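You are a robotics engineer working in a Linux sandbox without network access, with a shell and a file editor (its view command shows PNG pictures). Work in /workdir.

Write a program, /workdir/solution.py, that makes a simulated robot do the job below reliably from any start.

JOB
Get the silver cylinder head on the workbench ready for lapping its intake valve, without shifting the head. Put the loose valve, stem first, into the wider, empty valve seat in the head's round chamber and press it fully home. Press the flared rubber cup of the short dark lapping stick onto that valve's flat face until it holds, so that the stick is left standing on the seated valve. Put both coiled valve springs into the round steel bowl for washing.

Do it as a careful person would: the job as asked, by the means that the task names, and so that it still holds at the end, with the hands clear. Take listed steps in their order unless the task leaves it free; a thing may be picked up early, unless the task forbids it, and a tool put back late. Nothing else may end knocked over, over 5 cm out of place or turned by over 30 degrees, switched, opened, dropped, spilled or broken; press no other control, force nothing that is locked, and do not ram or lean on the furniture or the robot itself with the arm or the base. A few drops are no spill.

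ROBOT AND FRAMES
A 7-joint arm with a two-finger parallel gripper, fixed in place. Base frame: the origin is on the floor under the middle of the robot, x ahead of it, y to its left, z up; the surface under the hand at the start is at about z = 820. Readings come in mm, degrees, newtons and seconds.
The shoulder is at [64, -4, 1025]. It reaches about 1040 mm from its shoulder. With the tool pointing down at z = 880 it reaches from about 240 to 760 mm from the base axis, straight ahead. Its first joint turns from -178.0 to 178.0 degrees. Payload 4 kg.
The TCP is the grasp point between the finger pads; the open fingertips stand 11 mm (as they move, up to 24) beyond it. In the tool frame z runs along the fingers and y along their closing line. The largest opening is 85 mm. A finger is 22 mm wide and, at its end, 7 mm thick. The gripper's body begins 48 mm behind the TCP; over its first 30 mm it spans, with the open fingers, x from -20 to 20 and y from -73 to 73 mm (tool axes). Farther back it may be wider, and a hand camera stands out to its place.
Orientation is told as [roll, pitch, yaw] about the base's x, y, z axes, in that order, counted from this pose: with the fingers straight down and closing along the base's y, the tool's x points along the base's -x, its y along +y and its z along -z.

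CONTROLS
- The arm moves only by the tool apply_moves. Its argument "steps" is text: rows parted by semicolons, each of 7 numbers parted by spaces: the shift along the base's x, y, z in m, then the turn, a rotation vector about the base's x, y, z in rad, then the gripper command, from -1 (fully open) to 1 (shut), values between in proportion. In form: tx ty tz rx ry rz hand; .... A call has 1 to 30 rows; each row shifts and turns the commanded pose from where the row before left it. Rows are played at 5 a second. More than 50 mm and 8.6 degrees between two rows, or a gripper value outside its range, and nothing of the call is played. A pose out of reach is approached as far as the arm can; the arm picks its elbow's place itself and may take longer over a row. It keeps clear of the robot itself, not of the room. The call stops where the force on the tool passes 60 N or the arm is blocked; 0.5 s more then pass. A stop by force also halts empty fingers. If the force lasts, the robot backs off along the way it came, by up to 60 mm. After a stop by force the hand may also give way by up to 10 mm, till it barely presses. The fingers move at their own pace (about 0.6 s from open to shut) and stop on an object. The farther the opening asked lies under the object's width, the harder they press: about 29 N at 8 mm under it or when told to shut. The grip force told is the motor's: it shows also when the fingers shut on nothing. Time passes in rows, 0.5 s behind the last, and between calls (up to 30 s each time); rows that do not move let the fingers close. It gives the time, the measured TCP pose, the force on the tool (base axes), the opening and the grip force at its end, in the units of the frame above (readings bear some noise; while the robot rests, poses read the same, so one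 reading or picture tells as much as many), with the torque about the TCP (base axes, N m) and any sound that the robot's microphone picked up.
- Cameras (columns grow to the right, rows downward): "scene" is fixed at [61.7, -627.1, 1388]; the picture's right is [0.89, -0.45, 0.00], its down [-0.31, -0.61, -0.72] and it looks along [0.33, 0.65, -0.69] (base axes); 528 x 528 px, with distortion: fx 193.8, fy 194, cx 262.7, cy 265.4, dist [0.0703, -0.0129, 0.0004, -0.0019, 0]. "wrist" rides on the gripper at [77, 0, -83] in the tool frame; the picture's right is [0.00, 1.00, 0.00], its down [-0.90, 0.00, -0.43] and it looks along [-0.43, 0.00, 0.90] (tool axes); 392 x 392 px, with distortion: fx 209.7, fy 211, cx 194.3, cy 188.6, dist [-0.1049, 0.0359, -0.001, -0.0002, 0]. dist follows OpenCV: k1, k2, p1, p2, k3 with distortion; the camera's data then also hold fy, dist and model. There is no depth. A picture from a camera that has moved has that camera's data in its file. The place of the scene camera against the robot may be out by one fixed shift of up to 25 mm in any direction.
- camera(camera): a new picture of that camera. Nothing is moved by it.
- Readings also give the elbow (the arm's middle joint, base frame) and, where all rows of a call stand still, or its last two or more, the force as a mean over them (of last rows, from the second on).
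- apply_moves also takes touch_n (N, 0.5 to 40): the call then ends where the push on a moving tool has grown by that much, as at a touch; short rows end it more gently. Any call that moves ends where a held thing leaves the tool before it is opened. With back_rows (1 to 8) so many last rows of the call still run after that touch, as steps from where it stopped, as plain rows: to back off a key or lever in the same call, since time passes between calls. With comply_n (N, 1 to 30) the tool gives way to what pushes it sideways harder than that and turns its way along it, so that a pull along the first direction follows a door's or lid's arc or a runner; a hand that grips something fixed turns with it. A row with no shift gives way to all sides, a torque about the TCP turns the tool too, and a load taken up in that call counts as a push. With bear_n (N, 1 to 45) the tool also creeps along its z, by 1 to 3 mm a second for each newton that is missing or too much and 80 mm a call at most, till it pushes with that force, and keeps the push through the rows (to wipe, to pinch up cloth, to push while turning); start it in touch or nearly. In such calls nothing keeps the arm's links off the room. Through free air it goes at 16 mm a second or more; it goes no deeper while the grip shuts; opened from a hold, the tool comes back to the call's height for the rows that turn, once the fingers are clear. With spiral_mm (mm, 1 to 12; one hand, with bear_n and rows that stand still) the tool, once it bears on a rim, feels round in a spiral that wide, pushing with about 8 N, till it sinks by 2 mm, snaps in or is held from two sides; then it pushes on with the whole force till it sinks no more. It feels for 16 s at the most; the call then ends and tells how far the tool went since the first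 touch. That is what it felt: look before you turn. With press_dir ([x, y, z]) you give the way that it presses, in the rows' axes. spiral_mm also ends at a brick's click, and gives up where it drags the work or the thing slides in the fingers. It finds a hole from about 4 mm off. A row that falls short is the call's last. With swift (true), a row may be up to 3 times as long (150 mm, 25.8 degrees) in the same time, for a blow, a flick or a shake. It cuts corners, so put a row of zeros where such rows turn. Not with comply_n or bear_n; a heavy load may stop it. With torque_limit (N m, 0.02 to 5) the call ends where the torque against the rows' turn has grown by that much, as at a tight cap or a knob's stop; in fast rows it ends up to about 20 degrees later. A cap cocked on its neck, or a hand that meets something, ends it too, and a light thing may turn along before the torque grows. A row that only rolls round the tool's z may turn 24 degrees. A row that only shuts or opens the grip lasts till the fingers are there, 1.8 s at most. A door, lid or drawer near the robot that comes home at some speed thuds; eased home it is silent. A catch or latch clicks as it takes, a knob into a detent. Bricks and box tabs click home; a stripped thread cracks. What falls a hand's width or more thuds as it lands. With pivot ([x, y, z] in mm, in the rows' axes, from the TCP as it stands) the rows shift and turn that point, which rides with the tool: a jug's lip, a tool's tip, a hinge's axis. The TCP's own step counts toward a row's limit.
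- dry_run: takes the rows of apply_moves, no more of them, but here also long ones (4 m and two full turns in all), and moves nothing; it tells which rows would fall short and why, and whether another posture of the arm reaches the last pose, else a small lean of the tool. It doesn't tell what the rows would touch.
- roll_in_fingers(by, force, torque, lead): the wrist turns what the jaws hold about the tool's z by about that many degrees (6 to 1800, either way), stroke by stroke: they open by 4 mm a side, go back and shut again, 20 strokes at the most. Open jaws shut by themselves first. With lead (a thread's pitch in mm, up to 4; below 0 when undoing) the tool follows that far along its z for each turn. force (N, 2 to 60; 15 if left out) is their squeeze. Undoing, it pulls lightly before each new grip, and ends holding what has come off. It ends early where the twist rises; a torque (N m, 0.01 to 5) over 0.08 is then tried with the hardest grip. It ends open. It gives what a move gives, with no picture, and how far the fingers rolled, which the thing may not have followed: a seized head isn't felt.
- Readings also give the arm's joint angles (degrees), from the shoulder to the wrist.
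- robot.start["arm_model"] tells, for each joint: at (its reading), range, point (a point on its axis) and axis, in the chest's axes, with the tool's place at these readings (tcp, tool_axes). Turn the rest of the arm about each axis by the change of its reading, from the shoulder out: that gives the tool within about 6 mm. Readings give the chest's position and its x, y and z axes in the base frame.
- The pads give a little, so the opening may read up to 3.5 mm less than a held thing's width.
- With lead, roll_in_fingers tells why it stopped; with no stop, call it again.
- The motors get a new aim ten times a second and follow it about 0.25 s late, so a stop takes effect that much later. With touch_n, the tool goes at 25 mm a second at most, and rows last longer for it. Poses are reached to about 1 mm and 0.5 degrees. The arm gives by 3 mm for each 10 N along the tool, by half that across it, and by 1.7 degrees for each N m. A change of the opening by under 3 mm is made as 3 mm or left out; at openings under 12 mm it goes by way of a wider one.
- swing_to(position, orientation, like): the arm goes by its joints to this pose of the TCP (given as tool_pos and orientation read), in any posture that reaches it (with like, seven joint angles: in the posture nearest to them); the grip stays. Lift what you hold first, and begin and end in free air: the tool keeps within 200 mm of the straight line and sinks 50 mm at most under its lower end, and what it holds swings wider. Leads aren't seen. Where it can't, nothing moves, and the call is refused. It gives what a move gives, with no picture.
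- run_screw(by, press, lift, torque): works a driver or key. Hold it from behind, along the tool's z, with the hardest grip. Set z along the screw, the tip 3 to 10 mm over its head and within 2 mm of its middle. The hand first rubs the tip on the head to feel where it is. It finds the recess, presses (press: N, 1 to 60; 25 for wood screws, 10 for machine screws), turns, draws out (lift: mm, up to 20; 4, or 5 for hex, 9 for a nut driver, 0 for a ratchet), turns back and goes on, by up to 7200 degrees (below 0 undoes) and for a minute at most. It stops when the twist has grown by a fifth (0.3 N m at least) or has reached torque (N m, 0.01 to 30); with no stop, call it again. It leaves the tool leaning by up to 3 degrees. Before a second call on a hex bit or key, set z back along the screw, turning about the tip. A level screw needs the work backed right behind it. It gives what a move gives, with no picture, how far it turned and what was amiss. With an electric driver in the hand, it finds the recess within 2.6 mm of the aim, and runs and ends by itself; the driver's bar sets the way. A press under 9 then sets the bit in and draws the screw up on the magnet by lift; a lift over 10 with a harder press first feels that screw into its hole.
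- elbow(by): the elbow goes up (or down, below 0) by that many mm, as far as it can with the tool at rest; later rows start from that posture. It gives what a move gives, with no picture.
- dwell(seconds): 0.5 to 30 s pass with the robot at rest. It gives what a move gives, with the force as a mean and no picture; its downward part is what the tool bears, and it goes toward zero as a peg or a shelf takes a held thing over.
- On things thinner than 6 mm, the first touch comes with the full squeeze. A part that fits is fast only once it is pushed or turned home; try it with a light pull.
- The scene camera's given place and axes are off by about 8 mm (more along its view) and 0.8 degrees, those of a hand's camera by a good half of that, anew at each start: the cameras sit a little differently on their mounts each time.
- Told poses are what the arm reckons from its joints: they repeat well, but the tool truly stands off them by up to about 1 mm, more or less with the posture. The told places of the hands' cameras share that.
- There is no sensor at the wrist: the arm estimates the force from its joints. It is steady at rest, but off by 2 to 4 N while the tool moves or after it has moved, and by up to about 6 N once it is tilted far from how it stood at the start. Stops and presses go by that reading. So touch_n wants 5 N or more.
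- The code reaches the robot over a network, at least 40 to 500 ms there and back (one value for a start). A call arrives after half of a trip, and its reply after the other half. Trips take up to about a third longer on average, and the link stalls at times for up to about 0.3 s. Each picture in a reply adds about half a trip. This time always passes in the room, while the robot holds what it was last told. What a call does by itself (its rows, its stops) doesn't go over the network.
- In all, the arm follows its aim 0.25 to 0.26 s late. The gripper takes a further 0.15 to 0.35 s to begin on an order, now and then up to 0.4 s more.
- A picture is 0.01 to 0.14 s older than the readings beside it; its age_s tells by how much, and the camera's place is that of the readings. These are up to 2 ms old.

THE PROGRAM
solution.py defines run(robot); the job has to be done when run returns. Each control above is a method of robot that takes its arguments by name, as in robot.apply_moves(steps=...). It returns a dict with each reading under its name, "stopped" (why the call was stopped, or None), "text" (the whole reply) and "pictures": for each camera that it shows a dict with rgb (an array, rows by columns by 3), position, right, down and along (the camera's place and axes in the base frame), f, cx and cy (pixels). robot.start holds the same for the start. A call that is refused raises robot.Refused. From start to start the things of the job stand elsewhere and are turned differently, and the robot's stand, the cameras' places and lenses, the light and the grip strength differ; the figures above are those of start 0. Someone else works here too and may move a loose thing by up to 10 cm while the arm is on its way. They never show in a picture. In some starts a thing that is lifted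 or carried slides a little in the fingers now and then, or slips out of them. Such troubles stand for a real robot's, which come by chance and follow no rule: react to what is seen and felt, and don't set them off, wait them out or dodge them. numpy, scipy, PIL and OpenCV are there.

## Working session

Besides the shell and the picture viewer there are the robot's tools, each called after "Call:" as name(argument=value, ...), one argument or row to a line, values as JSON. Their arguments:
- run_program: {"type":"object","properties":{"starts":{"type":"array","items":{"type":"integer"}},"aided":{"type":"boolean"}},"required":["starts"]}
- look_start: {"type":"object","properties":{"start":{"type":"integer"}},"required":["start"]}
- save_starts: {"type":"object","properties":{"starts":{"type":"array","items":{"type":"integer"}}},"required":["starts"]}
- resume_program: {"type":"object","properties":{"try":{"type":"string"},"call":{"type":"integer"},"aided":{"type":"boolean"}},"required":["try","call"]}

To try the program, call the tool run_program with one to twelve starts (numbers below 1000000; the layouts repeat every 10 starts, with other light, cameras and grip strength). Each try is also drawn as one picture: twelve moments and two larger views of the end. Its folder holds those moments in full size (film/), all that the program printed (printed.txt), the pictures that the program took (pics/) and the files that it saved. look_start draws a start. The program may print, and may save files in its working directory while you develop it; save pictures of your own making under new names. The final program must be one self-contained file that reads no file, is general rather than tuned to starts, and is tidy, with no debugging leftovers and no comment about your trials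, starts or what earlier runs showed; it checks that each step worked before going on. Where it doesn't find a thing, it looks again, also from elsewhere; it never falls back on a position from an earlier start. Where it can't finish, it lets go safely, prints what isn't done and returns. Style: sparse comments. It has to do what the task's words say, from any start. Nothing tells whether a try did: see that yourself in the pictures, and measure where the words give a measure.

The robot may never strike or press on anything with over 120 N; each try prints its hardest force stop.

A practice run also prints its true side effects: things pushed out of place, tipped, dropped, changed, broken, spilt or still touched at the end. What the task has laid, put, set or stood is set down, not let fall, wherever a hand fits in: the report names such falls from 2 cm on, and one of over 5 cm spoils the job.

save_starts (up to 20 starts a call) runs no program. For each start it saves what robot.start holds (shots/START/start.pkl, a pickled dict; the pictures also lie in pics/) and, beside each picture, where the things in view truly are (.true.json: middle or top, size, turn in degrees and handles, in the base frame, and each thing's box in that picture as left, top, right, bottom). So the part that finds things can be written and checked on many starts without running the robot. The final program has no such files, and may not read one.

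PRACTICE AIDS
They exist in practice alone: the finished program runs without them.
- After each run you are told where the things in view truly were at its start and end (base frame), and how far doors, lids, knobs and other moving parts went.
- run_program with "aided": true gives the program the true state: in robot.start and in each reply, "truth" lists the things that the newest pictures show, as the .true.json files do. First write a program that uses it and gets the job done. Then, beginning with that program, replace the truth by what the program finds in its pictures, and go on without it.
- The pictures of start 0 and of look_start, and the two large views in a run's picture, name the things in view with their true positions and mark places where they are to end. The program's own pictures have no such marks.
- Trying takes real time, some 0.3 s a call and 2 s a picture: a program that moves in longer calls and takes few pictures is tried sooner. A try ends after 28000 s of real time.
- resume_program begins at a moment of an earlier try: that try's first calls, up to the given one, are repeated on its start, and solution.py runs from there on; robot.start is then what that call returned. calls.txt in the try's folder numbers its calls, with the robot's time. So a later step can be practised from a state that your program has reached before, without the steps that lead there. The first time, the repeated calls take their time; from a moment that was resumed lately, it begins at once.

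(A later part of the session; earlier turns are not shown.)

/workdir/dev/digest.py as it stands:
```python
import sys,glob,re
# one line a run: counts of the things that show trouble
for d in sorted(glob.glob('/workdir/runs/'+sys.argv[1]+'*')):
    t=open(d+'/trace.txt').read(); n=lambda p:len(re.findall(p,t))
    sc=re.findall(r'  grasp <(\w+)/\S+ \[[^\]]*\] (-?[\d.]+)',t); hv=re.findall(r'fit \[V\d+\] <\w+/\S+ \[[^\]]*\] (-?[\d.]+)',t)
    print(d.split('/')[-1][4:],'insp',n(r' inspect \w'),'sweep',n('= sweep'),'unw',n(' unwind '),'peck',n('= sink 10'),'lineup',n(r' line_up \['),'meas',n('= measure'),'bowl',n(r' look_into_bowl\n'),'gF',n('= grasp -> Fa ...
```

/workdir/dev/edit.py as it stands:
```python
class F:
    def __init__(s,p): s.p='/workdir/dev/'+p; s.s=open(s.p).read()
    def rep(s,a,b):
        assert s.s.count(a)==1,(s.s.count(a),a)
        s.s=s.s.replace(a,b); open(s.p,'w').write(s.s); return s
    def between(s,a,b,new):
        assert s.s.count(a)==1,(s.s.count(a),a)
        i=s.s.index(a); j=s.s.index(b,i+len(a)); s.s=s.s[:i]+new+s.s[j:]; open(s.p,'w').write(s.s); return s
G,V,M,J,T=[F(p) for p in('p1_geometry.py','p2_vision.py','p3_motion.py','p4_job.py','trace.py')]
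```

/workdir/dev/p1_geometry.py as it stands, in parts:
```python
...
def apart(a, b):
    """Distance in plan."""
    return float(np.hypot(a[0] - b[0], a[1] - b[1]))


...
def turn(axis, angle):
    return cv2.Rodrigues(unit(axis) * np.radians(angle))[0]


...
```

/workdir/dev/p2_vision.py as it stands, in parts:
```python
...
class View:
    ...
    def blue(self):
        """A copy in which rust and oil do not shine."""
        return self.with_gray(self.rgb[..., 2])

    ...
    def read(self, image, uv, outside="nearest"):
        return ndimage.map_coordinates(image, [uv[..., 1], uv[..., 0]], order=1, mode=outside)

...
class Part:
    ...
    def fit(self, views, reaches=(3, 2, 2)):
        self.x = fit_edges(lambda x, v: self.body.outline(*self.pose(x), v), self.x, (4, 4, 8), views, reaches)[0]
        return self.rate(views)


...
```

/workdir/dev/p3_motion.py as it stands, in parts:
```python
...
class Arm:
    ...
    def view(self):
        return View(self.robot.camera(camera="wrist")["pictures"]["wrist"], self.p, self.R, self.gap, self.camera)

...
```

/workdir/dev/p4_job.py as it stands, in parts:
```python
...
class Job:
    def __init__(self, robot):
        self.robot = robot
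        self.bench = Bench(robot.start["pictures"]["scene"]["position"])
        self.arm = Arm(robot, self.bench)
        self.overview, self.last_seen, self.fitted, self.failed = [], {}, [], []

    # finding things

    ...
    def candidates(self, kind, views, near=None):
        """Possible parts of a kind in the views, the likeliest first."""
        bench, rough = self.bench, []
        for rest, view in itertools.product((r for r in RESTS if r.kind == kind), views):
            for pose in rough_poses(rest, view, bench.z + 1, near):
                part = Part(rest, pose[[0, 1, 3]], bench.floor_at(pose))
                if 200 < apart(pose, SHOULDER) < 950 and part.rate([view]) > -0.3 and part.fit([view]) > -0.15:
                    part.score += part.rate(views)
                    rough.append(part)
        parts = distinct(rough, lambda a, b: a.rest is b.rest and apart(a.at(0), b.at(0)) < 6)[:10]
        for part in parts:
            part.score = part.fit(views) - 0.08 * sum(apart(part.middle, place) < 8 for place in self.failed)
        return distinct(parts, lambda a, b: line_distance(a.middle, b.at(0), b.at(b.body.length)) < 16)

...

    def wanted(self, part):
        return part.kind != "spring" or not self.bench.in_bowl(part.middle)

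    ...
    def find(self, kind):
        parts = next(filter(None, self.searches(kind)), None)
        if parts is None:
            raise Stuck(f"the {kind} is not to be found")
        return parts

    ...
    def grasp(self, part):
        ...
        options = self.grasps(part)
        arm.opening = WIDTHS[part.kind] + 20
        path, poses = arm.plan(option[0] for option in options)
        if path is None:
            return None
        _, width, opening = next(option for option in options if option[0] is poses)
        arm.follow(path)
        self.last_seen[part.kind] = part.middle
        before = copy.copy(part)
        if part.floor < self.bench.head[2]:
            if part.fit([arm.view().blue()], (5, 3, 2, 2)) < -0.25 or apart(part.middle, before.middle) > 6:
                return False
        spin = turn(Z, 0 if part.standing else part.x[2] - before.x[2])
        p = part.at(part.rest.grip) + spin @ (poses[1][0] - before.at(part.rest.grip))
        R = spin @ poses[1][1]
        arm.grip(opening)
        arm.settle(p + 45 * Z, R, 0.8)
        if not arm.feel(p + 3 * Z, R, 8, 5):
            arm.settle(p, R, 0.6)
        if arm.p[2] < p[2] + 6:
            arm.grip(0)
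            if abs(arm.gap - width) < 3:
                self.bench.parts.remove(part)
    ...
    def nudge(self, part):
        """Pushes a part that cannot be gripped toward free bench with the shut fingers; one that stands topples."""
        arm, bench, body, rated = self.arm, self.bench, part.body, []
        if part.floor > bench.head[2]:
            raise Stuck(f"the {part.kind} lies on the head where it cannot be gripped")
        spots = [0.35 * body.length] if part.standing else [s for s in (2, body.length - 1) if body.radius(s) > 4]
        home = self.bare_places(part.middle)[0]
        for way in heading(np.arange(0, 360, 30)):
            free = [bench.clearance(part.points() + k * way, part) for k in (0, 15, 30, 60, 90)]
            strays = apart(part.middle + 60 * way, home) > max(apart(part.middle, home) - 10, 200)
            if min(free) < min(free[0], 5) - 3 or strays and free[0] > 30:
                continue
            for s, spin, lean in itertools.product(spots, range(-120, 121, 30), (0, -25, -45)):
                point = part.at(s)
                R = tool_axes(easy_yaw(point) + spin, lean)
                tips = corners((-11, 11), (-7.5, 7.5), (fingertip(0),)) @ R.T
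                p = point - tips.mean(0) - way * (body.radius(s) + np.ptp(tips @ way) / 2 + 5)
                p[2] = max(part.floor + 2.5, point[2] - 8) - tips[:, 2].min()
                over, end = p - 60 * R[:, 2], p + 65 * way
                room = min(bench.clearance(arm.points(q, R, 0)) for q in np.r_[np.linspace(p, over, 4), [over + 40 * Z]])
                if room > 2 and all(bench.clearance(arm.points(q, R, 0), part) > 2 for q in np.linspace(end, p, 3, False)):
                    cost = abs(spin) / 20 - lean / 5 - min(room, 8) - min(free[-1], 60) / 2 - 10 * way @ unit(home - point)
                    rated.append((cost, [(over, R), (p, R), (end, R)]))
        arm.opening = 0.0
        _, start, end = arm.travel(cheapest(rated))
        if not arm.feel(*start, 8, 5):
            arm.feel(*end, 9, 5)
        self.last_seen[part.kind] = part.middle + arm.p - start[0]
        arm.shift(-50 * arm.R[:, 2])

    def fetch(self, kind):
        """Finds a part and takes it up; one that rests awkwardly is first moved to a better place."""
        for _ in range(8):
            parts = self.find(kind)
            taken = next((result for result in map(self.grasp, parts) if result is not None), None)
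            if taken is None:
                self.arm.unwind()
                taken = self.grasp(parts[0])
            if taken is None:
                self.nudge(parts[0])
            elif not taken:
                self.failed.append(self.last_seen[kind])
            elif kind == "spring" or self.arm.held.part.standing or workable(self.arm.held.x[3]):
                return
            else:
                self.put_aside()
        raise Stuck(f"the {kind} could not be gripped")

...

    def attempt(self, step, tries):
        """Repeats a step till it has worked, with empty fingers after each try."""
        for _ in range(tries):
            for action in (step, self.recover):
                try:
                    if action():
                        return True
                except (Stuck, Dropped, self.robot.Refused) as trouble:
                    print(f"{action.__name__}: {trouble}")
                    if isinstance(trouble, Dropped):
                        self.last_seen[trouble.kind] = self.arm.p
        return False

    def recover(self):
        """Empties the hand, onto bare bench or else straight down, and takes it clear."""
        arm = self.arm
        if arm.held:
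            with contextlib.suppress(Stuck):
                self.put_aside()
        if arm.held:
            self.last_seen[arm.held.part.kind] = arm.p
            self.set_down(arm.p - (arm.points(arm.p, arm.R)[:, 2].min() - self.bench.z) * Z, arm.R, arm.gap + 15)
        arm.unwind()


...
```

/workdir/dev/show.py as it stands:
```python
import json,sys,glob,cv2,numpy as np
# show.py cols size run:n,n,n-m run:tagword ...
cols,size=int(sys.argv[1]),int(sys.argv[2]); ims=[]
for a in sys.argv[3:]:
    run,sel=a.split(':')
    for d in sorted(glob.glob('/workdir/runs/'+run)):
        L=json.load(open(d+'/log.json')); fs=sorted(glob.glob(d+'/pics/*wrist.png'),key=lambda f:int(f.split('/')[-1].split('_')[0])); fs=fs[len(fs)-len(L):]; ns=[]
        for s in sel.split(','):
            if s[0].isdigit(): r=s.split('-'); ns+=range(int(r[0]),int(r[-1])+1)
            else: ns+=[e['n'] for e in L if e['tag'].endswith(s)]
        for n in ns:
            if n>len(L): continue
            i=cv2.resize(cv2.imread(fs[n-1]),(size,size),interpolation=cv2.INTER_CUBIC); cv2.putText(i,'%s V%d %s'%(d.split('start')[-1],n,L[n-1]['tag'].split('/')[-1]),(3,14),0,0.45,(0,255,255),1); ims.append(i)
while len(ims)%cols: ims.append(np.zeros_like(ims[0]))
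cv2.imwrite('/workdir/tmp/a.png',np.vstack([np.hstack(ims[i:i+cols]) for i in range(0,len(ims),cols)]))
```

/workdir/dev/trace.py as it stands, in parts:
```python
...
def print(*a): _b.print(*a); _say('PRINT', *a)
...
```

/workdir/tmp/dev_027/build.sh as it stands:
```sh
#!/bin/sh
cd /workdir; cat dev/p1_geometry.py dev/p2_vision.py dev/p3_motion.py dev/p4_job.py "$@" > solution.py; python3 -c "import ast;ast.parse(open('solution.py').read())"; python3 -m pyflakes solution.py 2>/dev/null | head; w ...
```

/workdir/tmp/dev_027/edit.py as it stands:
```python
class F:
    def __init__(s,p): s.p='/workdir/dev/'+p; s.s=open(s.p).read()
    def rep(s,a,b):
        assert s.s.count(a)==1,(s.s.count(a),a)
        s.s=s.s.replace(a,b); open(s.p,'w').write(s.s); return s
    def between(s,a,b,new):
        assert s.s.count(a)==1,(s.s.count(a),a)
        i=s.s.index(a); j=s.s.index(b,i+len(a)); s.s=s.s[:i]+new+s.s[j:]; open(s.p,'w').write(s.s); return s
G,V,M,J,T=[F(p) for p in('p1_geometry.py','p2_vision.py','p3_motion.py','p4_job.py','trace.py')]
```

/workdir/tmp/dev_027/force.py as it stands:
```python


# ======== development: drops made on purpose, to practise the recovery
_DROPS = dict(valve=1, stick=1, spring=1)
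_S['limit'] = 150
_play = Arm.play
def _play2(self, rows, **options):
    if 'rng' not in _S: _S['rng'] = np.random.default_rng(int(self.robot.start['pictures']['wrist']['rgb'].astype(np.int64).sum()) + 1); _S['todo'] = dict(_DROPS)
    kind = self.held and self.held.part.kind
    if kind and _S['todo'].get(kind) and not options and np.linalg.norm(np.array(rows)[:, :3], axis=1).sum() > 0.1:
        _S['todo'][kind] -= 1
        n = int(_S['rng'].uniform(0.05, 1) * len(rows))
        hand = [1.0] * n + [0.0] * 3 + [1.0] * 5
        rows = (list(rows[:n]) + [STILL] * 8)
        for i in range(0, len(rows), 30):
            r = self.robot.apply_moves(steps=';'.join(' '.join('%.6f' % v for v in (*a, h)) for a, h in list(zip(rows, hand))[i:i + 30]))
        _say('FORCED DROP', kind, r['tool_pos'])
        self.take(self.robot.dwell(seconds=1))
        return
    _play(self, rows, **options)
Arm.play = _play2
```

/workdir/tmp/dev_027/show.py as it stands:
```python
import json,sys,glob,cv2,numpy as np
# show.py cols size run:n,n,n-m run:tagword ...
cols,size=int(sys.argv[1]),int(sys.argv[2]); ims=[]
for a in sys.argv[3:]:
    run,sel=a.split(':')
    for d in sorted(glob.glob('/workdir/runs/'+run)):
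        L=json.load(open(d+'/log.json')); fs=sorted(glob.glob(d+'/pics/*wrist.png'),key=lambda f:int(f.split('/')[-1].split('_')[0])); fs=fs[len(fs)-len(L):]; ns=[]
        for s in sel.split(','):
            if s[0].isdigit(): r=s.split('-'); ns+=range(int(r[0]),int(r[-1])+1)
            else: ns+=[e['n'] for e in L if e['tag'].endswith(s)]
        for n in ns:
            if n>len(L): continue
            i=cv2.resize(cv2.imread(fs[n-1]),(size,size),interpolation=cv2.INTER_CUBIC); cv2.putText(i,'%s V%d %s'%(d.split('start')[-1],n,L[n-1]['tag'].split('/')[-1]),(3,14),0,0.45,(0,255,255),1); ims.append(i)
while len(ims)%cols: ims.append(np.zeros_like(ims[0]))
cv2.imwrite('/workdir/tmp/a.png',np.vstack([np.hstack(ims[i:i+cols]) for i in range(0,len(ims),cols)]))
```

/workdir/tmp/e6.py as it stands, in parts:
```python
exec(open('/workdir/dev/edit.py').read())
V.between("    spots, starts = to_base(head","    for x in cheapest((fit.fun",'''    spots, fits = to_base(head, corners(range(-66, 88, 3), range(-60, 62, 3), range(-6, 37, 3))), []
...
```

```bash
cd /workdir; grep -n "grasp\|fit \[\|PRINT\|!!\|= inspect -> \[<" runs/029_start173/trace.txt | cut -c1-170 | head -34; python3 dev/show.py 4 392 029_start173:grasp
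```

```text
16:  87.2    = inspect -> [<valve/L-8 [723.6 225.5 827.6  24.1] 0.34 err[-0.4  0.5  0.6]>]
17:  87.2   grasp <valve/L-8 [723.6 225.5 827.6  24.1] 0.34 err[-0.4  0.5  0.6]>
18:  93.6    fit [V15] <valve/L-8 [723.7 225.2 827.6  24.5] 0.21 err[-0.3  0.2  0.6]>
22: 105.0    = grasp -> True
24: 107.1   !! [672.20, 216.40, 952.30] [0.00, 0.40, -1.90] 0.00 [stopped in row 6: the held thing left the tool; the commanded pose is now the measured one]
25: 107.1 PRINT seat_valve: the valve slipped out of the fingers
34: 124.3    = inspect -> [<valve/L-8 [708.8 236.6 827.6  52.1] 0.38 err[-0.2  0.6 -0.4]>]
35: 124.3   grasp <valve/L-8 [708.8 236.6 827.6  52.1] 0.38 err[-0.2  0.6 -0.4]>
36: 131.8    fit [V19] <valve/L-8 [708.7 236.2 827.6  52.4] 0.17 err[-0.3  0.2 -0.4]>
40: 144.6    = grasp -> True
42: 147.0   !! [658.50, 220.50, 948.90] [0.00, -0.50, -0.80] 0.00 [stopped in row 8: the held thing left the tool; the commanded pose is now the measured one]
43: 147.0 PRINT seat_valve: the valve slipped out of the fingers
52: 164.9    = inspect -> [<valve/L-8 [ 624.4  201.3  827.6 -151.5] 0.22 err[-0.6  0.3 -0.4]>]
53: 164.9   grasp <valve/L-8 [ 624.4  201.3  827.6 -151.5] 0.22 err[-0.6  0.3 -0.4]>
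54: 171.9    fit [V23] <valve/L-8 [ 625.7  201.4  827.6 -151.8] -0.44 err[ 0.7  0.4 -0.4]>
55: 171.9    = grasp -> False
58: 182.8    = inspect -> [<valve/L-8 [ 624.1  201.3  827.6 -151.5] 0.19 err[-0.9  0.3 -0.4]>]
59: 182.8   grasp <valve/L-8 [ 624.1  201.3  827.6 -151.5] 0.19 err[-0.9  0.3 -0.4]>
60: 189.7    fit [V26] <valve/L-8 [ 624.   200.4  827.6 -151.3] -0.40 err[-1.  -0.6 -0.4]>
61: 189.7    = grasp -> False
64: 200.2    = inspect -> [<valve/L-8 [ 624.   201.   827.6 -151.7] 0.10 err[-1.   0.  -0.4]>]
65: 200.2   grasp <valve/L-8 [ 624.   201.   827.6 -151.7] 0.10 err[-1.   0.  -0.4]>
66: 207.2    fit [V29] <valve/L-8 [ 624.1  200.5  827.6 -151.7] -0.42 err[-0.9 -0.5 -0.4]>
67: 207.2    = grasp -> False
70: 217.8    = inspect -> [<valve/L-8 [ 624.2  201.2  827.6 -151.5] 0.05 err[-0.8  0.2 -0.4]>]
71: 217.8   grasp <valve/L-8 [ 624.2  201.2  827.6 -151.5] 0.05 err[-0.8  0.2 -0.4]>
72: 224.6    fit [V32] <valve/L-8 [ 625.3  201.5  827.6 -151.9] -0.45 err[ 0.3  0.5 -0.4]>
73: 224.6    = grasp -> False
124: 539.6 PRINT seat_valve: the valve is not to be found
146: 650.2    !! [621.50, 205.10, 1057.30] [-0.60, 0.40, -1.50] 85.20 [out of reach, approached as far as the arm can: row 1 (row 1: joint 1 at its end (1 is at the shoul
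183: 869.5 PRINT seat_valve: the valve is not to be found
196: 902.2    = inspect -> [<spring/S [716.4 -39.9 840.2   0. ] 0.46 err[0.4 0.1 0.2]>, <spring/S [749.5 -56.2 840.2   0. ] 0.46 err[-0.5  0.8  0.2]>]
197: 902.2   grasp <spring/S [716.4 -39.9 840.2   0. ] 0.46 err[0.4 0.1 0.2]>
198: 910.4    fit [V128] <spring/S [716.5 -40.6 840.2   0. ] 0.31 err[ 0.5 -0.6  0.2]>
```

View /workdir/tmp/a.png

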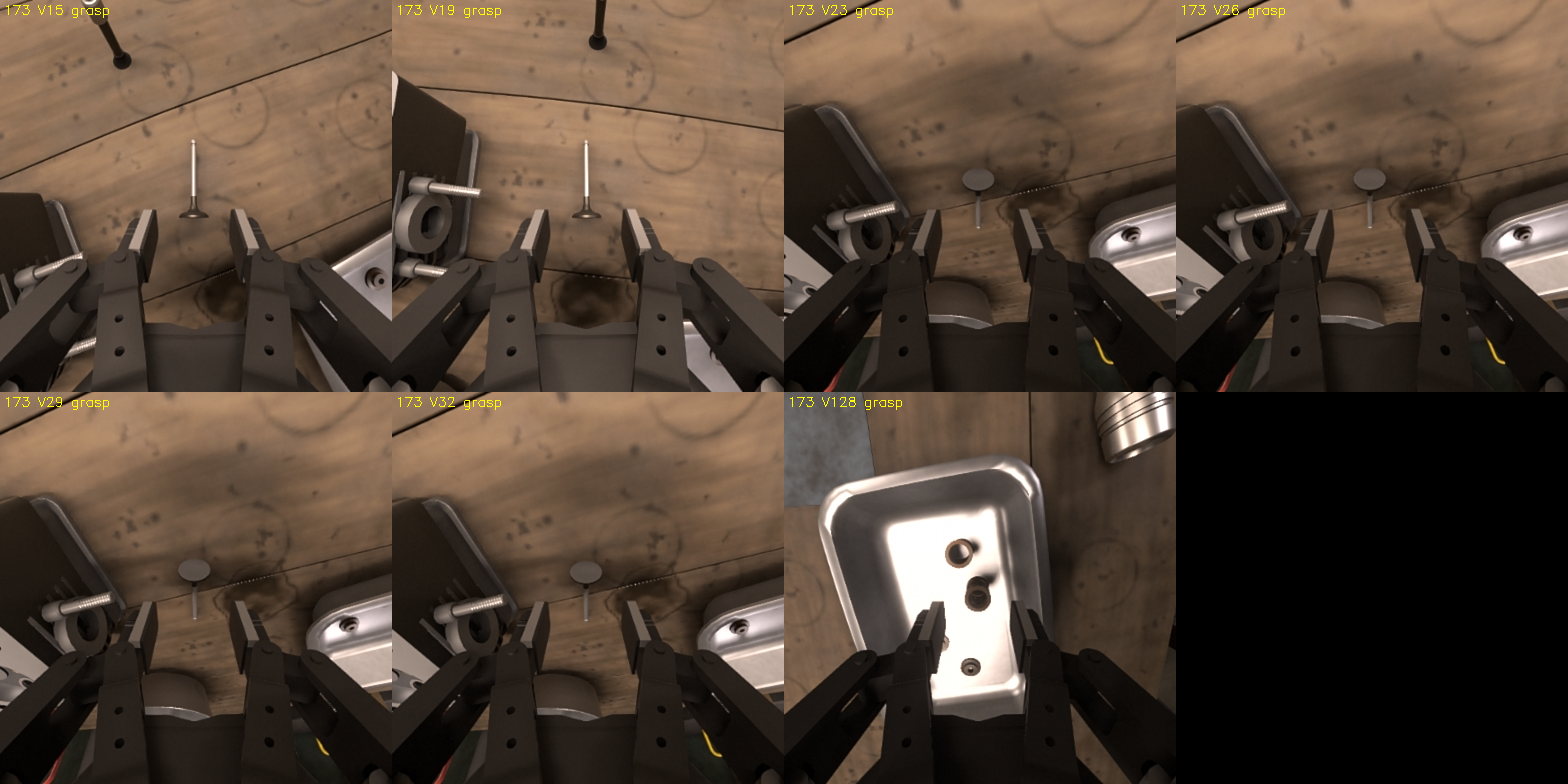

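```bash
cd /workdir; python3 - <<'E'
exec(open('dev/edit.py').read())
J.rep('''            part.score = part.fit(views) - 0.08 * sum(apart(part.middle, place) < 8 for place in self.failed)
''','''            part.score = part.fit(views) - 0.08 * max(self.failures(part) - 1, 0)
''')
J.rep('''    def wanted(self, part):''','''    def failures(self, part):
        return sum(apart(part.middle, place) < 8 for place in self.failed)

    def wanted(self, part):''')
J.between('''        before = copy.copy(part)
''','''        spin = turn(Z, 0 if''','''        before = copy.copy(part)
        if part.floor < self.bench.head[2]:
            if part.fit([arm.view().blue()], (5, 3, 2, 2)) < -0.25 or apart(part.middle, before.middle) > 6:
                part.x = before.x
                if not self.failures(part):  # it may have been moved; a second inspection settles that
                    return False
''')
J.rep('''        for _ in range(8):
            parts = self.find(kind)''','''        self.failed = []
        for _ in range(10):
            parts = self.find(kind)''')
J.between('    def attempt(self','    def recover(','''    def attempt(self, step, tries):
        """Repeats a step till it has worked, with empty fingers after each try; a slip costs a quarter of a try."""
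        while tries > 0:
            tries -= 1
            for action in (step, self.recover):
                try:
                    if action():
                        return True
                except (Stuck, Dropped, self.robot.Refused) as trouble:
                    print(f"{action.__name__}: {trouble}")
                    if isinstance(trouble, Dropped):
                        self.last_seen[trouble.kind] = self.arm.p
                        tries += 0.75
        return False

''')
E
grep -n "grasp\|nudge\|put_aside\|PRINT\|!!\|unwind" runs/029_start174/trace.txt | cut -c1-190 | head -40; grep -n "grasp\|PRINT\|!!" runs/029_start161/trace.txt | cut -c1-150 | head -30
```

```text
2:   0.0  unwind [-86.2   7.5   0.2  88.2   0.   84.4 -93.5] [58.00, -55.10, 1442.00] [  84.4 -367.  1101.6]
15:  71.2    unwind [-163.2  -12.2 -131.   111.4  -19.7   39.8   21.6] [145.00, 42.00, 1435.00] [ 478.4 -158.3  995.4]
19:  98.5   grasp <valve/L-8 [ 570.9 -352.3  827.3  -20.6] 0.26 err[-0.1  0.7  0.3]>
24: 119.7    !! [532.40, -337.90, 894.10] [1.50, -0.80, 0.20] 0.00 [stopped in row 6: the held thing left the tool; the commanded pose is now the measured one]
25: 119.7 PRINT seat_valve: the valve slipped out of the fingers
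26: 119.7 unwind [-50.4  32.2 -14.7 102.   -2.3  20.7  21.1] [197.90, -175.00, 1382.00] [ 532.4 -337.9  894.1]
35: 137.4   grasp <valve/L-8 [ 572.6 -376.   827.3    4.5] 0.38 err[-0.4 -0.  -0.7]>
40: 156.9    !! [531.50, -379.20, 893.90] [0.10, -0.40, -0.60] 0.00 [mean force: [0.07, -0.38, -0.35], stopped in row 7: the held thing left the tool; the commanded pose is now the measured 
41: 156.9 PRINT seat_valve: the valve slipped out of the fingers
42: 156.9 unwind [-69.1  42.8 -33.2  87.4   1.8  37.2  50.4] [154.80, -267.10, 1335.90] [ 531.5 -379.2  893.9]
55: 190.1   grasp <valve/L-8 [ 689.8 -331.2  827.3 -133.2] 0.17 err[-0.2 -0.2  0.3]>
60: 209.1    = grasp -> True
61: 209.1   put_aside
69: 234.1   grasp <valve/L-8 [ 575.4 -388.7  827.3  -37.1] 0.26 err[0.4 0.3 0.3]>
74: 252.4    = grasp -> True
76: 254.4   !! [537.00, -351.10, 947.00] [0.10, -1.30, -0.60] 13.10 [stopped in row 5: the held thing left the tool; the commanded pose is now the measured one]
77: 254.4 PRINT seat_valve: the valve slipped out of the fingers
78: 254.4 unwind [-25.8  31.   13.8  87.   -5.7  44.3  -8. ] [253.90, -99.90, 1383.90] [ 537.  -351.1  947. ]
87: 272.4   grasp <valve/S [ 540.6 -300.5  853.8    0. ] 0.37 err[ 0.6 -0.5 -0.2]>
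88: 272.4   unwind [-28.2  34.9   5.9  58.8   4.5  80.5 -53.6] [269.90, -119.00, 1368.90] [ 540.  -338.5 1044.7]
90: 279.5   grasp <valve/S [ 540.6 -300.5  853.8    0. ] 0.37 err[ 0.6 -0.5 -0.2]>
91: 279.5   nudge <valve/S [ 540.6 -300.5  853.8    0. ] 0.37 err[ 0.6 -0.5 -0.2]>
97: 305.9   grasp <valve/S [ 575.7 -334.2  853.8    0. ] 0.37 err[ 35.7 -34.2  -0.2]>
98: 305.9   unwind [-24.5  40.2  12.9  49.6  -0.5  84.4 -50.7] [306.10, -118.10, 1345.10] [ 574.8 -344.  1044.2]
100: 313.0   grasp <valve/S [ 575.7 -334.2  853.8    0. ] 0.37 err[ 35.7 -34.2  -0.2]>
101: 313.0   nudge <valve/S [ 575.7 -334.2  853.8    0. ] 0.37 err[ 35.7 -34.2  -0.2]>
107: 340.9   grasp <valve/S [ 588.8 -387.2  853.8    0. ] 0.39 err[-0.2 -0.2 -0.2]>
108: 340.9   unwind [-31.3  46.1   4.6  37.9   5.1  90.2 -53.1] [316.10, -162.00, 1316.00] [ 579.6 -387.8 1044.8]
110: 348.4   grasp <valve/S [ 588.8 -387.2  853.8    0. ] 0.39 err[-0.2 -0.2 -0.2]>
111: 348.4   nudge <valve/S [ 588.8 -387.2  853.8    0. ] 0.39 err[-0.2 -0.2 -0.2]>
118: 377.7   grasp <valve/L-8 [ 556.6 -430.8  827.3 -126.4] 0.29 err[-0.4 -0.8 -0.7]>
123: 400.6    = grasp -> True
148: 493.7   grasp <stick/S [ 700.4 -329.7  852.8    0. ] 0.39 err[ 0.4 -0.7 -0.2]>
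153: 517.4    = grasp -> True
158: 536.7   !! [520.30, -192.60, 969.30] [0.50, -1.70, 0.80] 12.30 [heard: snap, stopped in row 10: the force on the tool changed by as much as was asked; the commanded pose now lies on the
175: 584.1   grasp <spring/S [ 390.  -570.5  839.8    0. ] 0.46 err[ 0.  -0.5 -0.2]>
180: 607.1    = grasp -> True
193: 637.5    unwind [ 62.3 -87.3  43.8  98.2  85.6  93.6  -8.5] [-129.20, -375.10, 1049.00] [ 271.2 -510.8 1045.2]
198: 649.6   grasp <spring/S [ 377.9 -535.3  839.8    0. ] 0.45 err[-0.1 -0.3 -0.2]>
203: 675.7    = grasp -> True
17:  77.2   grasp <valve/L-8 [688.1 191.2 826.3  24.3] 0.20 err[ 0.1  1.2 -0.7]>
22:  95.9    !! [649.90, 173.50, 888.40] [-1.60, 0.10, -2.70] 0.00 [stopped in row 5: the held thing left the tool; the commanded pose is now the meas
23:  95.9 PRINT seat_valve: the valve slipped out of the fingers
33: 110.8   grasp <valve/L-8 [675.5 189.9 826.3  27.8] 0.21 err[ 0.5  1.9 -1.7]>
38: 127.6    = grasp -> True
63: 216.7   grasp <stick/S [762.9 297.6 851.9   0. ] 0.29 err[-1.1  0.6 -1.1]>
68: 237.4    = grasp -> True
70: 239.0   !! [706.60, 301.30, 984.90] [0.00, 0.90, -1.30] 0.00 [heard: thud, stopped in row 5: the held thing left the tool; the commanded pose is n
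71: 239.0 PRINT stand_stick: the stick slipped out of the fingers
82: 262.9   grasp <stick/L2 [ 777.8  310.9  826.2 -154.3] 0.32 err[-0.2  0.9 -1.8]>
87: 283.0    = grasp -> True
98: 305.4   grasp <stick/L2 [681.6 163.6 826.2 -46.6] 0.20 err[-1.4  1.6 -0.8]>
103: 321.0    !! [662.80, 183.40, 884.70] [-1.20, 0.70, -2.30] 0.00 [stopped in row 5: the held thing left the tool; the commanded pose is now the mea
104: 321.0 PRINT stand_stick: the stick slipped out of the fingers
112: 335.9   grasp <stick/L2 [681.4 165.2 826.2 -48.7] 0.24 err[-0.6  2.2 -1.8]>
117: 352.1    !! [662.40, 186.10, 882.40] [0.20, 0.30, -0.40] 0.00 [stopped in row 5: the held thing left the tool; the commanded pose is now the meas
118: 352.1 PRINT stand_stick: the stick slipped out of the fingers
126: 366.8   grasp <stick/L2 [682.4 166.4 826.2 -51.6] 0.24 err[-0.6  1.4 -1.8]>
131: 386.0    = grasp -> True
136: 405.4   !! [543.20, 248.40, 964.70] [-2.20, 0.20, 0.50] 12.00 [heard: snap, stopped in row 10: the force on the tool changed by as much as was as
153: 454.1   grasp <spring/S [680.5 -74.1 838.9   0. ] 0.43 err[-0.5  1.9 -1.1]>
160: 487.6    = grasp -> True
176: 518.8   grasp <spring/S [714.9 -92.  838.9   0. ] 0.33 err[ 0.9 -0.  -1.1]>
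181: 541.5    = grasp -> True
193: 564.5 PRINT All done.
194: 564.5 PRINT cpu 80 pics 58 elbow 1174.00 roll 170.80
```

```bash
cd /workdir; python3 - <<'E'
exec(open('dev/edit.py').read())
J.rep('spots = [0.35 * body.length] if','spots = [3] if')
E
dev/build.sh dev/trace.py dev/force.py
```

```text
1486 solution.py
```

Call:
run_program(
  starts=[173,210,211,212,213,214,215,216,217,219],
  aided=true,
)

```text
start 173: the program ran to its end; ended at 846 s after 426 calls; force stops 0; side effects: bench lapping stick tipped; valve spring was dropped, not set down; valve spring was let fall 7 cm into its place; picture: runs/030_start173/film.png
truly, at the start (base frame, mm): intake valve middle [724.0, 225.0, 827.0], turned 150.0 degrees; valve spring middle [750.0, -57.0, 840.0], turned 135.0 degrees; steel wash bowl middle [441.0, 149.0, 850.0], turned -130.0 degrees; valve spring middle [716.0, -40.0, 840.0], turned 175.0 degrees; oil can middle [198.0, 340.0, 913.0], turned -65.0 degrees; funnel middle [64.0, 502.0, 882.0], turned 135.0 degrees; wire brush middle [377.0, 460.0, 828.0], turned 115.0 degrees; exhaust valve middle [559.0, 322.0, 867.0], turned -135.0 degrees
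truly, at the end (base frame, mm): intake valve middle [577.0, 304.0, 867.0], turned -79.0 degrees; valve spring middle [422.0, 140.0, 842.0], turned 165.0 degrees; steel wash bowl middle [441.0, 149.0, 850.0], turned -130.0 degrees; valve spring middle [459.0, 161.0, 842.0], turned -116.0 degrees; exhaust valve middle [559.0, 322.0, 867.0], turned -135.0 degrees; cylinder head middle [579.0, 317.0, 865.0], turned -135.0 degrees; spring retainer middle [665.0, 28.0, 826.0], turned 135.0 degrees; oil can middle [198.0, 340.0, 913.0], turned -65.0 degrees; spring retainer middle [707.0, 28.0, 826.0], turned 135.0 degrees; steel valve tray middle [714.0, -7.0, 842.0], turned 141.0 degrees; lapping stick middle [674.0, 299.0, 828.0], turned 138.0 degrees; wire brush middle [377.0, 460.0, 828.0], turned 115.0 degrees
seat_valve: the valve slipped out of the fingers
seat_valve: the valve slipped out of the fingers
seat_valve: the valve slipped out of the fingers
seat_valve: the valve slipped out of the fingers
stand_stick: the stick slipped out of the fingers
stand_stick: the stick slipped out of the fingers
stand_stick: the stick slipped out of the fingers
stand_stick: no clear way there
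stand_stick: no clear way there
stand_stick: no clear way there
stand_stick: no clear way there
wash_springs: the spring slipped out of the fingers
Not done: standing the stick on the valve
cpu 142 pics 88 elbow 1176.0 roll 158.4

start 210: the program ran to its end; ended at 646 s after 319 calls; force stops 0; side effects: valve spring was dropped, not set down; valve spring was let fall 8 cm into its place; picture: runs/030_start210/film.png
truly, at the start (base frame, mm): intake valve middle [571.0, -403.0, 827.0], turned 105.0 degrees; valve spring middle [390.0, -620.0, 840.0], turned 90.0 degrees; steel wash bowl middle [309.0, -171.0, 850.0], turned -26.0 degrees; valve spring middle [378.0, -585.0, 840.0], turned 130.0 degrees; exhaust valve middle [523.0, -217.0, 867.0], turned -180.0 degrees; cylinder head middle [534.0, -235.0, 865.0], turned -180.0 degrees; wire brush middle [492.0, 9.0, 828.0], turned 70.0 degrees; oil can middle [280.0, 50.0, 913.0], turned -110.0 degrees; valve paste tube middle [620.0, -80.0, 829.0], turned 115.0 degrees; tube cap middle [628.0, -109.0, 830.0], turned 115.0 degrees
truly, at the end (base frame, mm): intake valve middle [523.0, -243.0, 867.0], turned -160.0 degrees; valve spring middle [327.0, -160.0, 842.0], turned 108.0 degrees; steel wash bowl middle [309.0, -171.0, 850.0], turned -26.0 degrees; valve spring middle [307.0, -174.0, 834.0], turned -142.0 degrees; oil can middle [280.0, 50.0, 913.0], turned -110.0 degrees; lapping stick middle [523.0, -243.0, 935.0], turned 97.0 degrees; exhaust valve middle [523.0, -217.0, 867.0], turned -180.0 degrees; cylinder head middle [534.0, -235.0, 865.0], turned -180.0 degrees; wire brush middle [492.0, 9.0, 828.0], turned 70.0 degrees; spring retainer middle [390.0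, -500.0, 826.0], turned 90.0 degrees; valve paste tube middle [620.0, -80.0, 829.0], turned 115.0 degrees
seat_valve: the valve slipped out of the fingers
stand_stick: the stick slipped out of the fingers
wash_springs: the spring slipped out of the fingers
All done.
cpu 105 pics 67 elbow 1181.1 roll 159.1

start 211: the program ran to its end; ended at 1123 s after 510 calls; force stops 0; side effects: none; picture: runs/030_start211/film.png
truly, at the start (base frame, mm): intake valve middle [688.0, 190.0, 827.0], turned 150.0 degrees; valve spring middle [714.0, -92.0, 840.0], turned 135.0 degrees; steel wash bowl middle [393.0, 21.0, 850.0], turned 74.0 degrees; valve spring middle [681.0, -76.0, 840.0], turned 175.0 degrees; exhaust valve middle [524.0, 287.0, 867.0], turned -135.0 degrees; cylinder head middle [544.0, 282.0, 865.0], turned -135.0 degrees; oil can middle [163.0, 304.0, 913.0], turned -65.0 degrees; wire brush middle [341.0, 424.0, 828.0], turned 115.0 degrees; tube cap middle [521.0, 437.0, 830.0], turned 160.0 degrees; valve paste tube middle [495.0, 452.0, 829.0], turned 160.0 degrees
truly, at the end (base frame, mm): intake valve middle [445.0, 293.0, 827.0], turned -9.0 degrees; valve spring middle [714.0, -92.0, 840.0], turned 135.0 degrees; steel wash bowl middle [393.0, 21.0, 850.0], turned 74.0 degrees; valve spring middle [681.0, -76.0, 840.0], turned 175.0 degrees; oil can middle [163.0, 304.0, 913.0], turned -65.0 degrees; cylinder head middle [544.0, 282.0, 865.0], turned -135.0 degrees; spring retainer middle [629.0, -7.0, 826.0], turned 135.0 degrees
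seat_valve: the valve slipped out of the fingers
seat_valve: the valve slipped out of the fingers
seat_valve: the valve is not to be found
seat_valve: the valve is not to be found
seat_valve: the valve is not to be found
GAVE UP (picture limit)
cpu 220 pics 151 elbow 1233.0 roll 169.2

start 212: the program ran to its end; ended at 1091 s after 497 calls; force stops 0; side effects: none; picture: runs/030_start212/film.png
truly, at the start (base frame, mm): intake valve middle [688.0, 190.0, 827.0], turned 150.0 degrees; valve spring middle [714.0, -92.0, 840.0], turned 135.0 degrees; steel wash bowl middle [395.0, 109.0, 850.0], turned -70.0 degrees; valve spring middle [681.0, -76.0, 840.0], turned 175.0 degrees; spring retainer middle [629.0, -7.0, 826.0], turned 135.0 degrees; steel valve tray middle [679.0, -42.0, 842.0], turned 141.0 degrees; torch middle [735.0, -283.0, 842.0], turned 150.0 degrees; spring retainer middle [672.0, -7.0, 826.0], turned 135.0 degrees
truly, at the end (base frame, mm): intake valve middle [506.0, 208.0, 827.0], turned -147.0 degrees; valve spring middle [714.0, -92.0, 840.0], turned 135.0 degrees; steel wash bowl middle [395.0, 109.0, 850.0], turned -70.0 degrees; valve spring middle [681.0, -76.0, 840.0], turned 175.0 degrees; spring retainer middle [629.0, -7.0, 826.0], turned 135.0 degrees; steel valve tray middle [679.0, -42.0, 842.0], turned 141.0 degrees; spring retainer middle [672.0, -7.0, 826.0], turned 135.0 degrees; torch middle [735.0, -283.0, 842.0], turned 150.0 degrees
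seat_valve: the valve slipped out of the fingers
seat_valve: the valve is not to be found
seat_valve: the valve is not to be found
seat_valve: the valve is not to be found
GAVE UP (picture limit)
cpu 229 pics 151 elbow 1244.0 roll 168.3

start 213: the program ran to its end; ended at 750 s after 407 calls; force stops 0; side effects: none; picture: runs/030_start213/film.png
truly, at the start (base frame, mm): intake valve middle [724.0, 225.0, 827.0], turned 150.0 degrees; valve spring middle [750.0, -57.0, 840.0], turned 135.0 degrees; steel wash bowl middle [441.0, 149.0, 850.0], turned -130.0 degrees; valve spring middle [716.0, -40.0, 840.0], turned 175.0 degrees; spring retainer middle [665.0, 28.0, 826.0], turned 135.0 degrees; steel valve tray middle [714.0, -7.0, 842.0], turned 141.0 degrees; spring retainer middle [707.0, 28.0, 826.0], turned 135.0 degrees; torch middle [771.0, -248.0, 842.0], turned 150.0 degrees
truly, at the end (base frame, mm): intake valve middle [577.0, 304.0, 867.0], turned -125.0 degrees; valve spring middle [458.0, 160.0, 842.0], turned 123.0 degrees; steel wash bowl middle [441.0, 149.0, 850.0], turned -130.0 degrees; valve spring middle [422.0, 138.0, 842.0], turned -171.0 degrees; lapping stick middle [577.0, 304.0, 935.0], turned 111.0 degrees; exhaust valve middle [559.0, 322.0, 867.0], turned -135.0 degrees; cylinder head middle [579.0, 317.0, 865.0], turned -135.0 degrees; spring retainer middle [665.0, 28.0, 826.0], turned 135.0 degrees; oil can middle [181.0, 337.0, 913.0], turned -64.0 degrees; spring retainer middle [707.0, 28.0, 826.0], turned 135.0 degrees; steel valve tray middle [714.0, -7.0, 842.0], turned 141.0 degrees; wire brush middle [377.0, 460.0, 828.0], turned 115.0 degrees
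seat_valve: the valve slipped out of the fingers
stand_stick: the stick slipped out of the fingers
wash_springs: the spring slipped out of the fingers
All done.
cpu 113 pics 71 elbow 1178.8 roll 174.0

start 214: the program ran to its end; ended at 646 s after 322 calls; force stops 0; side effects: valve spring was dropped, not set down; valve spring was let fall 8 cm into its place; picture: runs/030_start214/film.png
truly, at the start (base frame, mm): intake valve middle [571.0, -353.0, 827.0], turned 105.0 degrees; valve spring middle [390.0, -570.0, 840.0], turned 90.0 degrees; steel wash bowl middle [318.0, -165.0, 850.0], turned 111.0 degrees; valve spring middle [378.0, -535.0, 840.0], turned 130.0 degrees
truly, at the end (base frame, mm): intake valve middle [523.0, -194.0, 867.0], turned 55.0 degrees; valve spring middle [299.0, -153.0, 842.0], turned 125.0 degrees; steel wash bowl middle [318.0, -165.0, 850.0], turned 111.0 degrees; valve spring middle [335.0, -174.0, 842.0], turned 177.0 degrees; lapping stick middle [523.0, -193.0, 935.0], turned 179.0 degrees; oil can middle [280.0, 100.0, 913.0], turned -110.0 degrees; exhaust valve middle [523.0, -167.0, 867.0], turned -180.0 degrees; cylinder head middle [534.0, -185.0, 865.0], turned -180.0 degrees; spring retainer middle [390.0, -450.0, 826.0], turned 90.0 degrees; wire brush middle [492.0, 59.0, 828.0], turned 70.0 degrees; spring retainer middle [420.0, -480.0, 826.0], turned 90.0 degrees; steel valve tray middle [400.0, -510.0, 842.0], turned 96.0 degrees
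truly, parts that move: left workbench drawer slides from 0 (shut) to 320 (open) mm: 0 at the start, 0 to 0 on the way, 0 at the end
seat_valve: the valve slipped out of the fingers
stand_stick: the stick slipped out of the fingers
stand_stick: the stick slipped out of the fingers
wash_springs: the spring slipped out of the fingers
All done.
cpu 95 pics 64 elbow 1170.1 roll 149.1

start 215: the program ran to its end; ended at 793 s after 394 calls; force stops 0; side effects: valve spring was dropped, not set down; valve spring was let fall 7 cm into its place; picture: runs/030_start215/film.png
truly, at the start (base frame, mm): intake valve middle [571.0, -353.0, 827.0], turned 105.0 degrees; valve spring middle [390.0, -570.0, 840.0], turned 90.0 degrees; steel wash bowl middle [279.0, -233.0, 850.0], turned -128.0 degrees; valve spring middle [378.0, -535.0, 840.0], turned 130.0 degrees; spring retainer middle [390.0, -450.0, 826.0], turned 90.0 degrees; steel valve tray middle [400.0, -510.0, 842.0], turned 96.0 degrees; spring retainer middle [420.0, -480.0, 826.0], turned 90.0 degrees; exhaust valve middle [523.0, -167.0, 867.0], turned -180.0 degrees
truly, at the end (base frame, mm): intake valve middle [523.0, -193.0, 867.0], turned -118.0 degrees; valve spring middle [303.0, -213.0, 834.0], turned -155.0 degrees; steel wash bowl middle [279.0, -233.0, 850.0], turned -128.0 degrees; valve spring middle [269.0, -250.0, 842.0], turned 34.0 degrees; lapping stick middle [523.0, -193.0, 935.0], turned 87.0 degrees; exhaust valve middle [523.0, -167.0, 867.0], turned -180.0 degrees; oil can middle [280.0, 100.0, 913.0], turned -110.0 degrees; spring retainer middle [390.0, -450.0, 826.0], turned 90.0 degrees; cylinder head middle [534.0, -185.0, 865.0], turned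 -180.0 degrees; spring retainer middle [420.0, -480.0, 826.0], turned 90.0 degrees; steel valve tray middle [400.0, -510.0, 842.0], turned 96.0 degrees
truly, parts that move: left workbench drawer slides from 0 (shut) to 320 (open) mm: 0 at the start, 0 to 0 on the way, 0 at the end
seat_valve: the valve slipped out of the fingers
stand_stick: the stick slipped out of the fingers
wash_springs: the spring slipped out of the fingers
All done.
cpu 108 pics 73 elbow 1121.9 roll 174.7

start 216: the program ran to its end; ended at 1167 s after 613 calls; force stops 1, the hardest at 60 N; side effects: valve spring was dropped, not set down; valve spring was let fall 7 cm into its place; picture: runs/030_start216/film.png
truly, at the start (base frame, mm): intake valve middle [571.0, -353.0, 827.0], turned 105.0 degrees; valve spring middle [390.0, -570.0, 840.0], turned 90.0 degrees; steel wash bowl middle [332.0, -169.0, 850.0], turned -172.0 degrees; valve spring middle [378.0, -535.0, 840.0], turned 130.0 degrees; spring retainer middle [390.0, -450.0, 826.0], turned 90.0 degrees; steel valve tray middle [400.0, -510.0, 842.0], turned 96.0 degrees; spring retainer middle [420.0, -480.0, 826.0], turned 90.0 degrees
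truly, at the end (base frame, mm): intake valve middle [523.0, -193.0, 867.0], turned -82.0 degrees; valve spring middle [370.0, -372.0, 838.0], turned 120.0 degrees; steel wash bowl middle [332.0, -169.0, 850.0], turned -172.0 degrees; valve spring middle [351.0, -180.0, 842.0], turned 113.0 degrees; spring retainer middle [390.0, -450.0, 826.0], turned 90.0 degrees; steel valve tray middle [400.0, -510.0, 842.0], turned 96.0 degrees; spring retainer middle [420.0, -480.0, 826.0], turned 90.0 degrees; lapping stick middle [523.0, -193.0, 935.0], turned 75.0 degrees; torch middle [270.0, -720.0, 842.0], turned 105.0 degrees; exhaust valve middle [523.0, -167.0, 867.0], turned -180.0 degrees; cylinder head middle [534.0, -185.0, 865.0], turned -180.0 degrees
truly, parts that move: left workbench drawer slides from 0 (shut) to 320 (open) mm: 0 at the start, 0 to 0 on the way, 0 at the end
seat_valve: the valve slipped out of the fingers
stand_stick: the stick slipped out of the fingers
wash_springs: the spring slipped out of the fingers
wash_springs: the arm did not get where it was sent
wash_springs: the arm did not get where it was sent
GAVE UP (picture limit)
cpu 219 pics 151 elbow 1029.0 roll 170.6

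start 217: the program ran to its end; ended at 696 s after 334 calls; force stops 0; side effects: valve spring was dropped, not set down; valve spring was let fall 7 cm into its place; picture: runs/030_start217/film.png
truly, at the start (base frame, mm): intake valve middle [571.0, -403.0, 827.0], turned 105.0 degrees; valve spring middle [390.0, -620.0, 840.0], turned 90.0 degrees; steel wash bowl middle [284.0, -297.0, 850.0], turned 35.0 degrees; valve spring middle [378.0, -585.0, 840.0], turned 130.0 degrees; oil can middle [280.0, 50.0, 913.0], turned -110.0 degrees; exhaust valve middle [523.0, -217.0, 867.0], turned -180.0 degrees; wire brush middle [492.0, 9.0, 828.0], turned 70.0 degrees; cylinder head middle [534.0, -235.0, 865.0], turned -180.0 degrees; valve paste tube middle [620.0, -80.0, 829.0], turned 115.0 degrees
truly, at the end (base frame, mm): intake valve middle [523.0, -243.0, 868.0], turned -59.0 degrees; valve spring middle [294.0, -315.0, 842.0], turned 112.0 degrees; steel wash bowl middle [284.0, -297.0, 850.0], turned 35.0 degrees; valve spring middle [274.0, -278.0, 842.0], turned 107.0 degrees; lapping stick middle [523.0, -243.0, 935.0], turned 74.0 degrees; exhaust valve middle [523.0, -217.0, 867.0], turned -180.0 degrees; spring retainer middle [390.0, -500.0, 826.0], turned 90.0 degrees; oil can middle [280.0, 50.0, 913.0], turned -110.0 degrees; cylinder head middle [534.0, -235.0, 865.0], turned -180.0 degrees; spring retainer middle [420.0, -530.0, 826.0], turned 90.0 degrees; steel valve tray middle [400.0, -560.0, 842.0], turned 96.0 degrees
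seat_valve: the valve slipped out of the fingers
seat_valve: the arm did not get where it was sent
stand_stick: the stick slipped out of the fingers
wash_springs: the spring slipped out of the fingers
All done.
cpu 105 pics 63 elbow 1152.0 roll 163.6

start 219: the program ran to its end; ended at 676 s after 369 calls; force stops 0; side effects: bench lapping stick tipped; picture: runs/030_start219/film.png
truly, at the start (base frame, mm): intake valve middle [688.0, 190.0, 827.0], turned 150.0 degrees; valve spring middle [714.0, -92.0, 840.0], turned 135.0 degrees; steel wash bowl middle [298.0, 114.0, 850.0], turned -72.0 degrees; valve spring middle [681.0, -76.0, 840.0], turned 175.0 degrees
truly, at the end (base frame, mm): intake valve middle [542.0, 268.0, 867.0], turned -55.0 degrees; valve spring middle [309.0, 113.0, 842.0], turned 140.0 degrees; steel wash bowl middle [327.0, 124.0, 850.0], turned -87.0 degrees; valve spring middle [346.0, 135.0, 842.0], turned -175.0 degrees; oil can middle [163.0, 304.0, 913.0], turned -65.0 degrees; exhaust valve middle [524.0, 287.0, 867.0], turned -135.0 degrees; cylinder head middle [544.0, 282.0, 865.0], turned -135.0 degrees; spring retainer middle [629.0, -7.0, 826.0], turned 135.0 degrees; wire brush middle [341.0, 424.0, 828.0], turned 115.0 degrees; spring retainer middle [672.0, -7.0, 826.0], turned 135.0 degrees; steel valve tray middle [679.0, -42.0, 842.0], turned 141.0 degrees
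seat_valve: the valve slipped out of the fingers
stand_stick: the stick slipped out of the fingers
stand_stick: no clear way there
stand_stick: no clear way there
stand_stick: no clear way there
stand_stick: no clear way there
wash_springs: the spring slipped out of the fingers
Not done: standing the stick on the valve
cpu 107 pics 71 elbow 1182.1 roll 161.3
```

```bash
cd /workdir; python3 dev/digest.py 030 | cut -c1-260
```

```text
start173 insp 22 sweep 1 unw 18 peck 1 lineup 2 meas 1 bowl 3 gF 0 | va0.35 va0.25 va0.27 va0.28 va0.35 st0.39 st0.38 st0.38 st0.07 st0.07 st0.07 st0.07 st0.07 st0.07 st0.06 st0.06 sp0.47 sp0.47 | hover 0.20 0.02 0.01 0.07 0.14 0.15 0.00 -0.00 0.33 0.26 | [568
start210 insp 9 sweep 1 unw 5 peck 1 lineup 4 meas 2 bowl 3 gF 1 | va0.27 va0.28 st0.41 st0.00 sp0.46 sp0.46 sp0.29 | hover 0.15 0.06 0.15 -0.48 0.22 0.28 | [ 523.68 -229.77  909.77   -0.11]
start211 insp 36 sweep 10 unw 10 peck 0 lineup 1 meas 0 bowl 0 gF 0 | va0.28 va0.31 | hover 0.17 0.15 | [533.15 277.97 909.87  44.88]
start212 insp 36 sweep 10 unw 13 peck 0 lineup 1 meas 0 bowl 0 gF 0 | va0.33 va0.32 va0.32 va0.30 va0.30 | hover 0.15 | [533.02 278.28 909.88  44.93]
start213 insp 13 sweep 1 unw 6 peck 2 lineup 4 meas 2 bowl 4 gF 3 | va0.29 va0.33 va0.21 st0.42 st0.34 st0.32 st0.34 st0.36 st0.29 sp0.46 sp0.45 sp0.46 sp0.40 | hover 0.19 0.09 -0.02 0.11 0.07 0.12 0.26 0.21 0.25 -0.33 0.22 0.24 0.21 | [568.65 313.65 910.47  4
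start214 insp 9 sweep 1 unw 6 peck 1 lineup 4 meas 3 bowl 3 gF 0 | va0.23 va0.29 st0.35 st0.34 st0.32 sp0.40 sp0.39 | hover 0.18 0.16 0.02 0.17 0.23 0.42 0.35 | [ 523.91 -180.03  910.09   -0.07]
start215 insp 11 sweep 1 unw 10 peck 1 lineup 4 meas 2 bowl 3 gF 0 | va0.23 va0.27 va0.25 va0.27 va0.23 st0.37 st0.00 sp0.47 sp0.47 | hover 0.12 0.19 0.06 0.00 0.10 0.04 0.16 0.31 | [ 523.73 -180.03  909.78   -0.07]
start216 insp 32 sweep 6 unw 15 peck 1 lineup 4 meas 2 bowl 5 gF 0 | va0.18 va0.26 va0.26 va0.16 va0.19 st0.31 st0.20 sp0.44 sp0.42 | hover 0.14 0.06 0.07 0.06 0.03 0.11 0.31 | [ 524.28 -180.26  909.71   -0.01]
start217 insp 9 sweep 1 unw 6 peck 1 lineup 5 meas 2 bowl 3 gF 0 | va0.25 va0.25 va0.24 st0.38 st0.34 st0.29 sp0.46 sp0.47 | hover 0.15 0.06 0.12 0.12 0.04 0.25 0.18 0.28 | [ 523.96 -230.1   909.85   -0.12]
start219 insp 18 sweep 1 unw 13 peck 2 lineup 3 meas 1 bowl 4 gF 0 | va0.25 va0.22 va0.27 st0.35 st0.36 st0.36 st0.35 st0.35 st0.33 st0.33 st0.35 st0.35 sp0.45 sp0.46 sp0.41 | hover 0.13 0.11 0.06 0.06 0.13 0.31 0.33 | [533.33 278.23 909.89  44.77]
```

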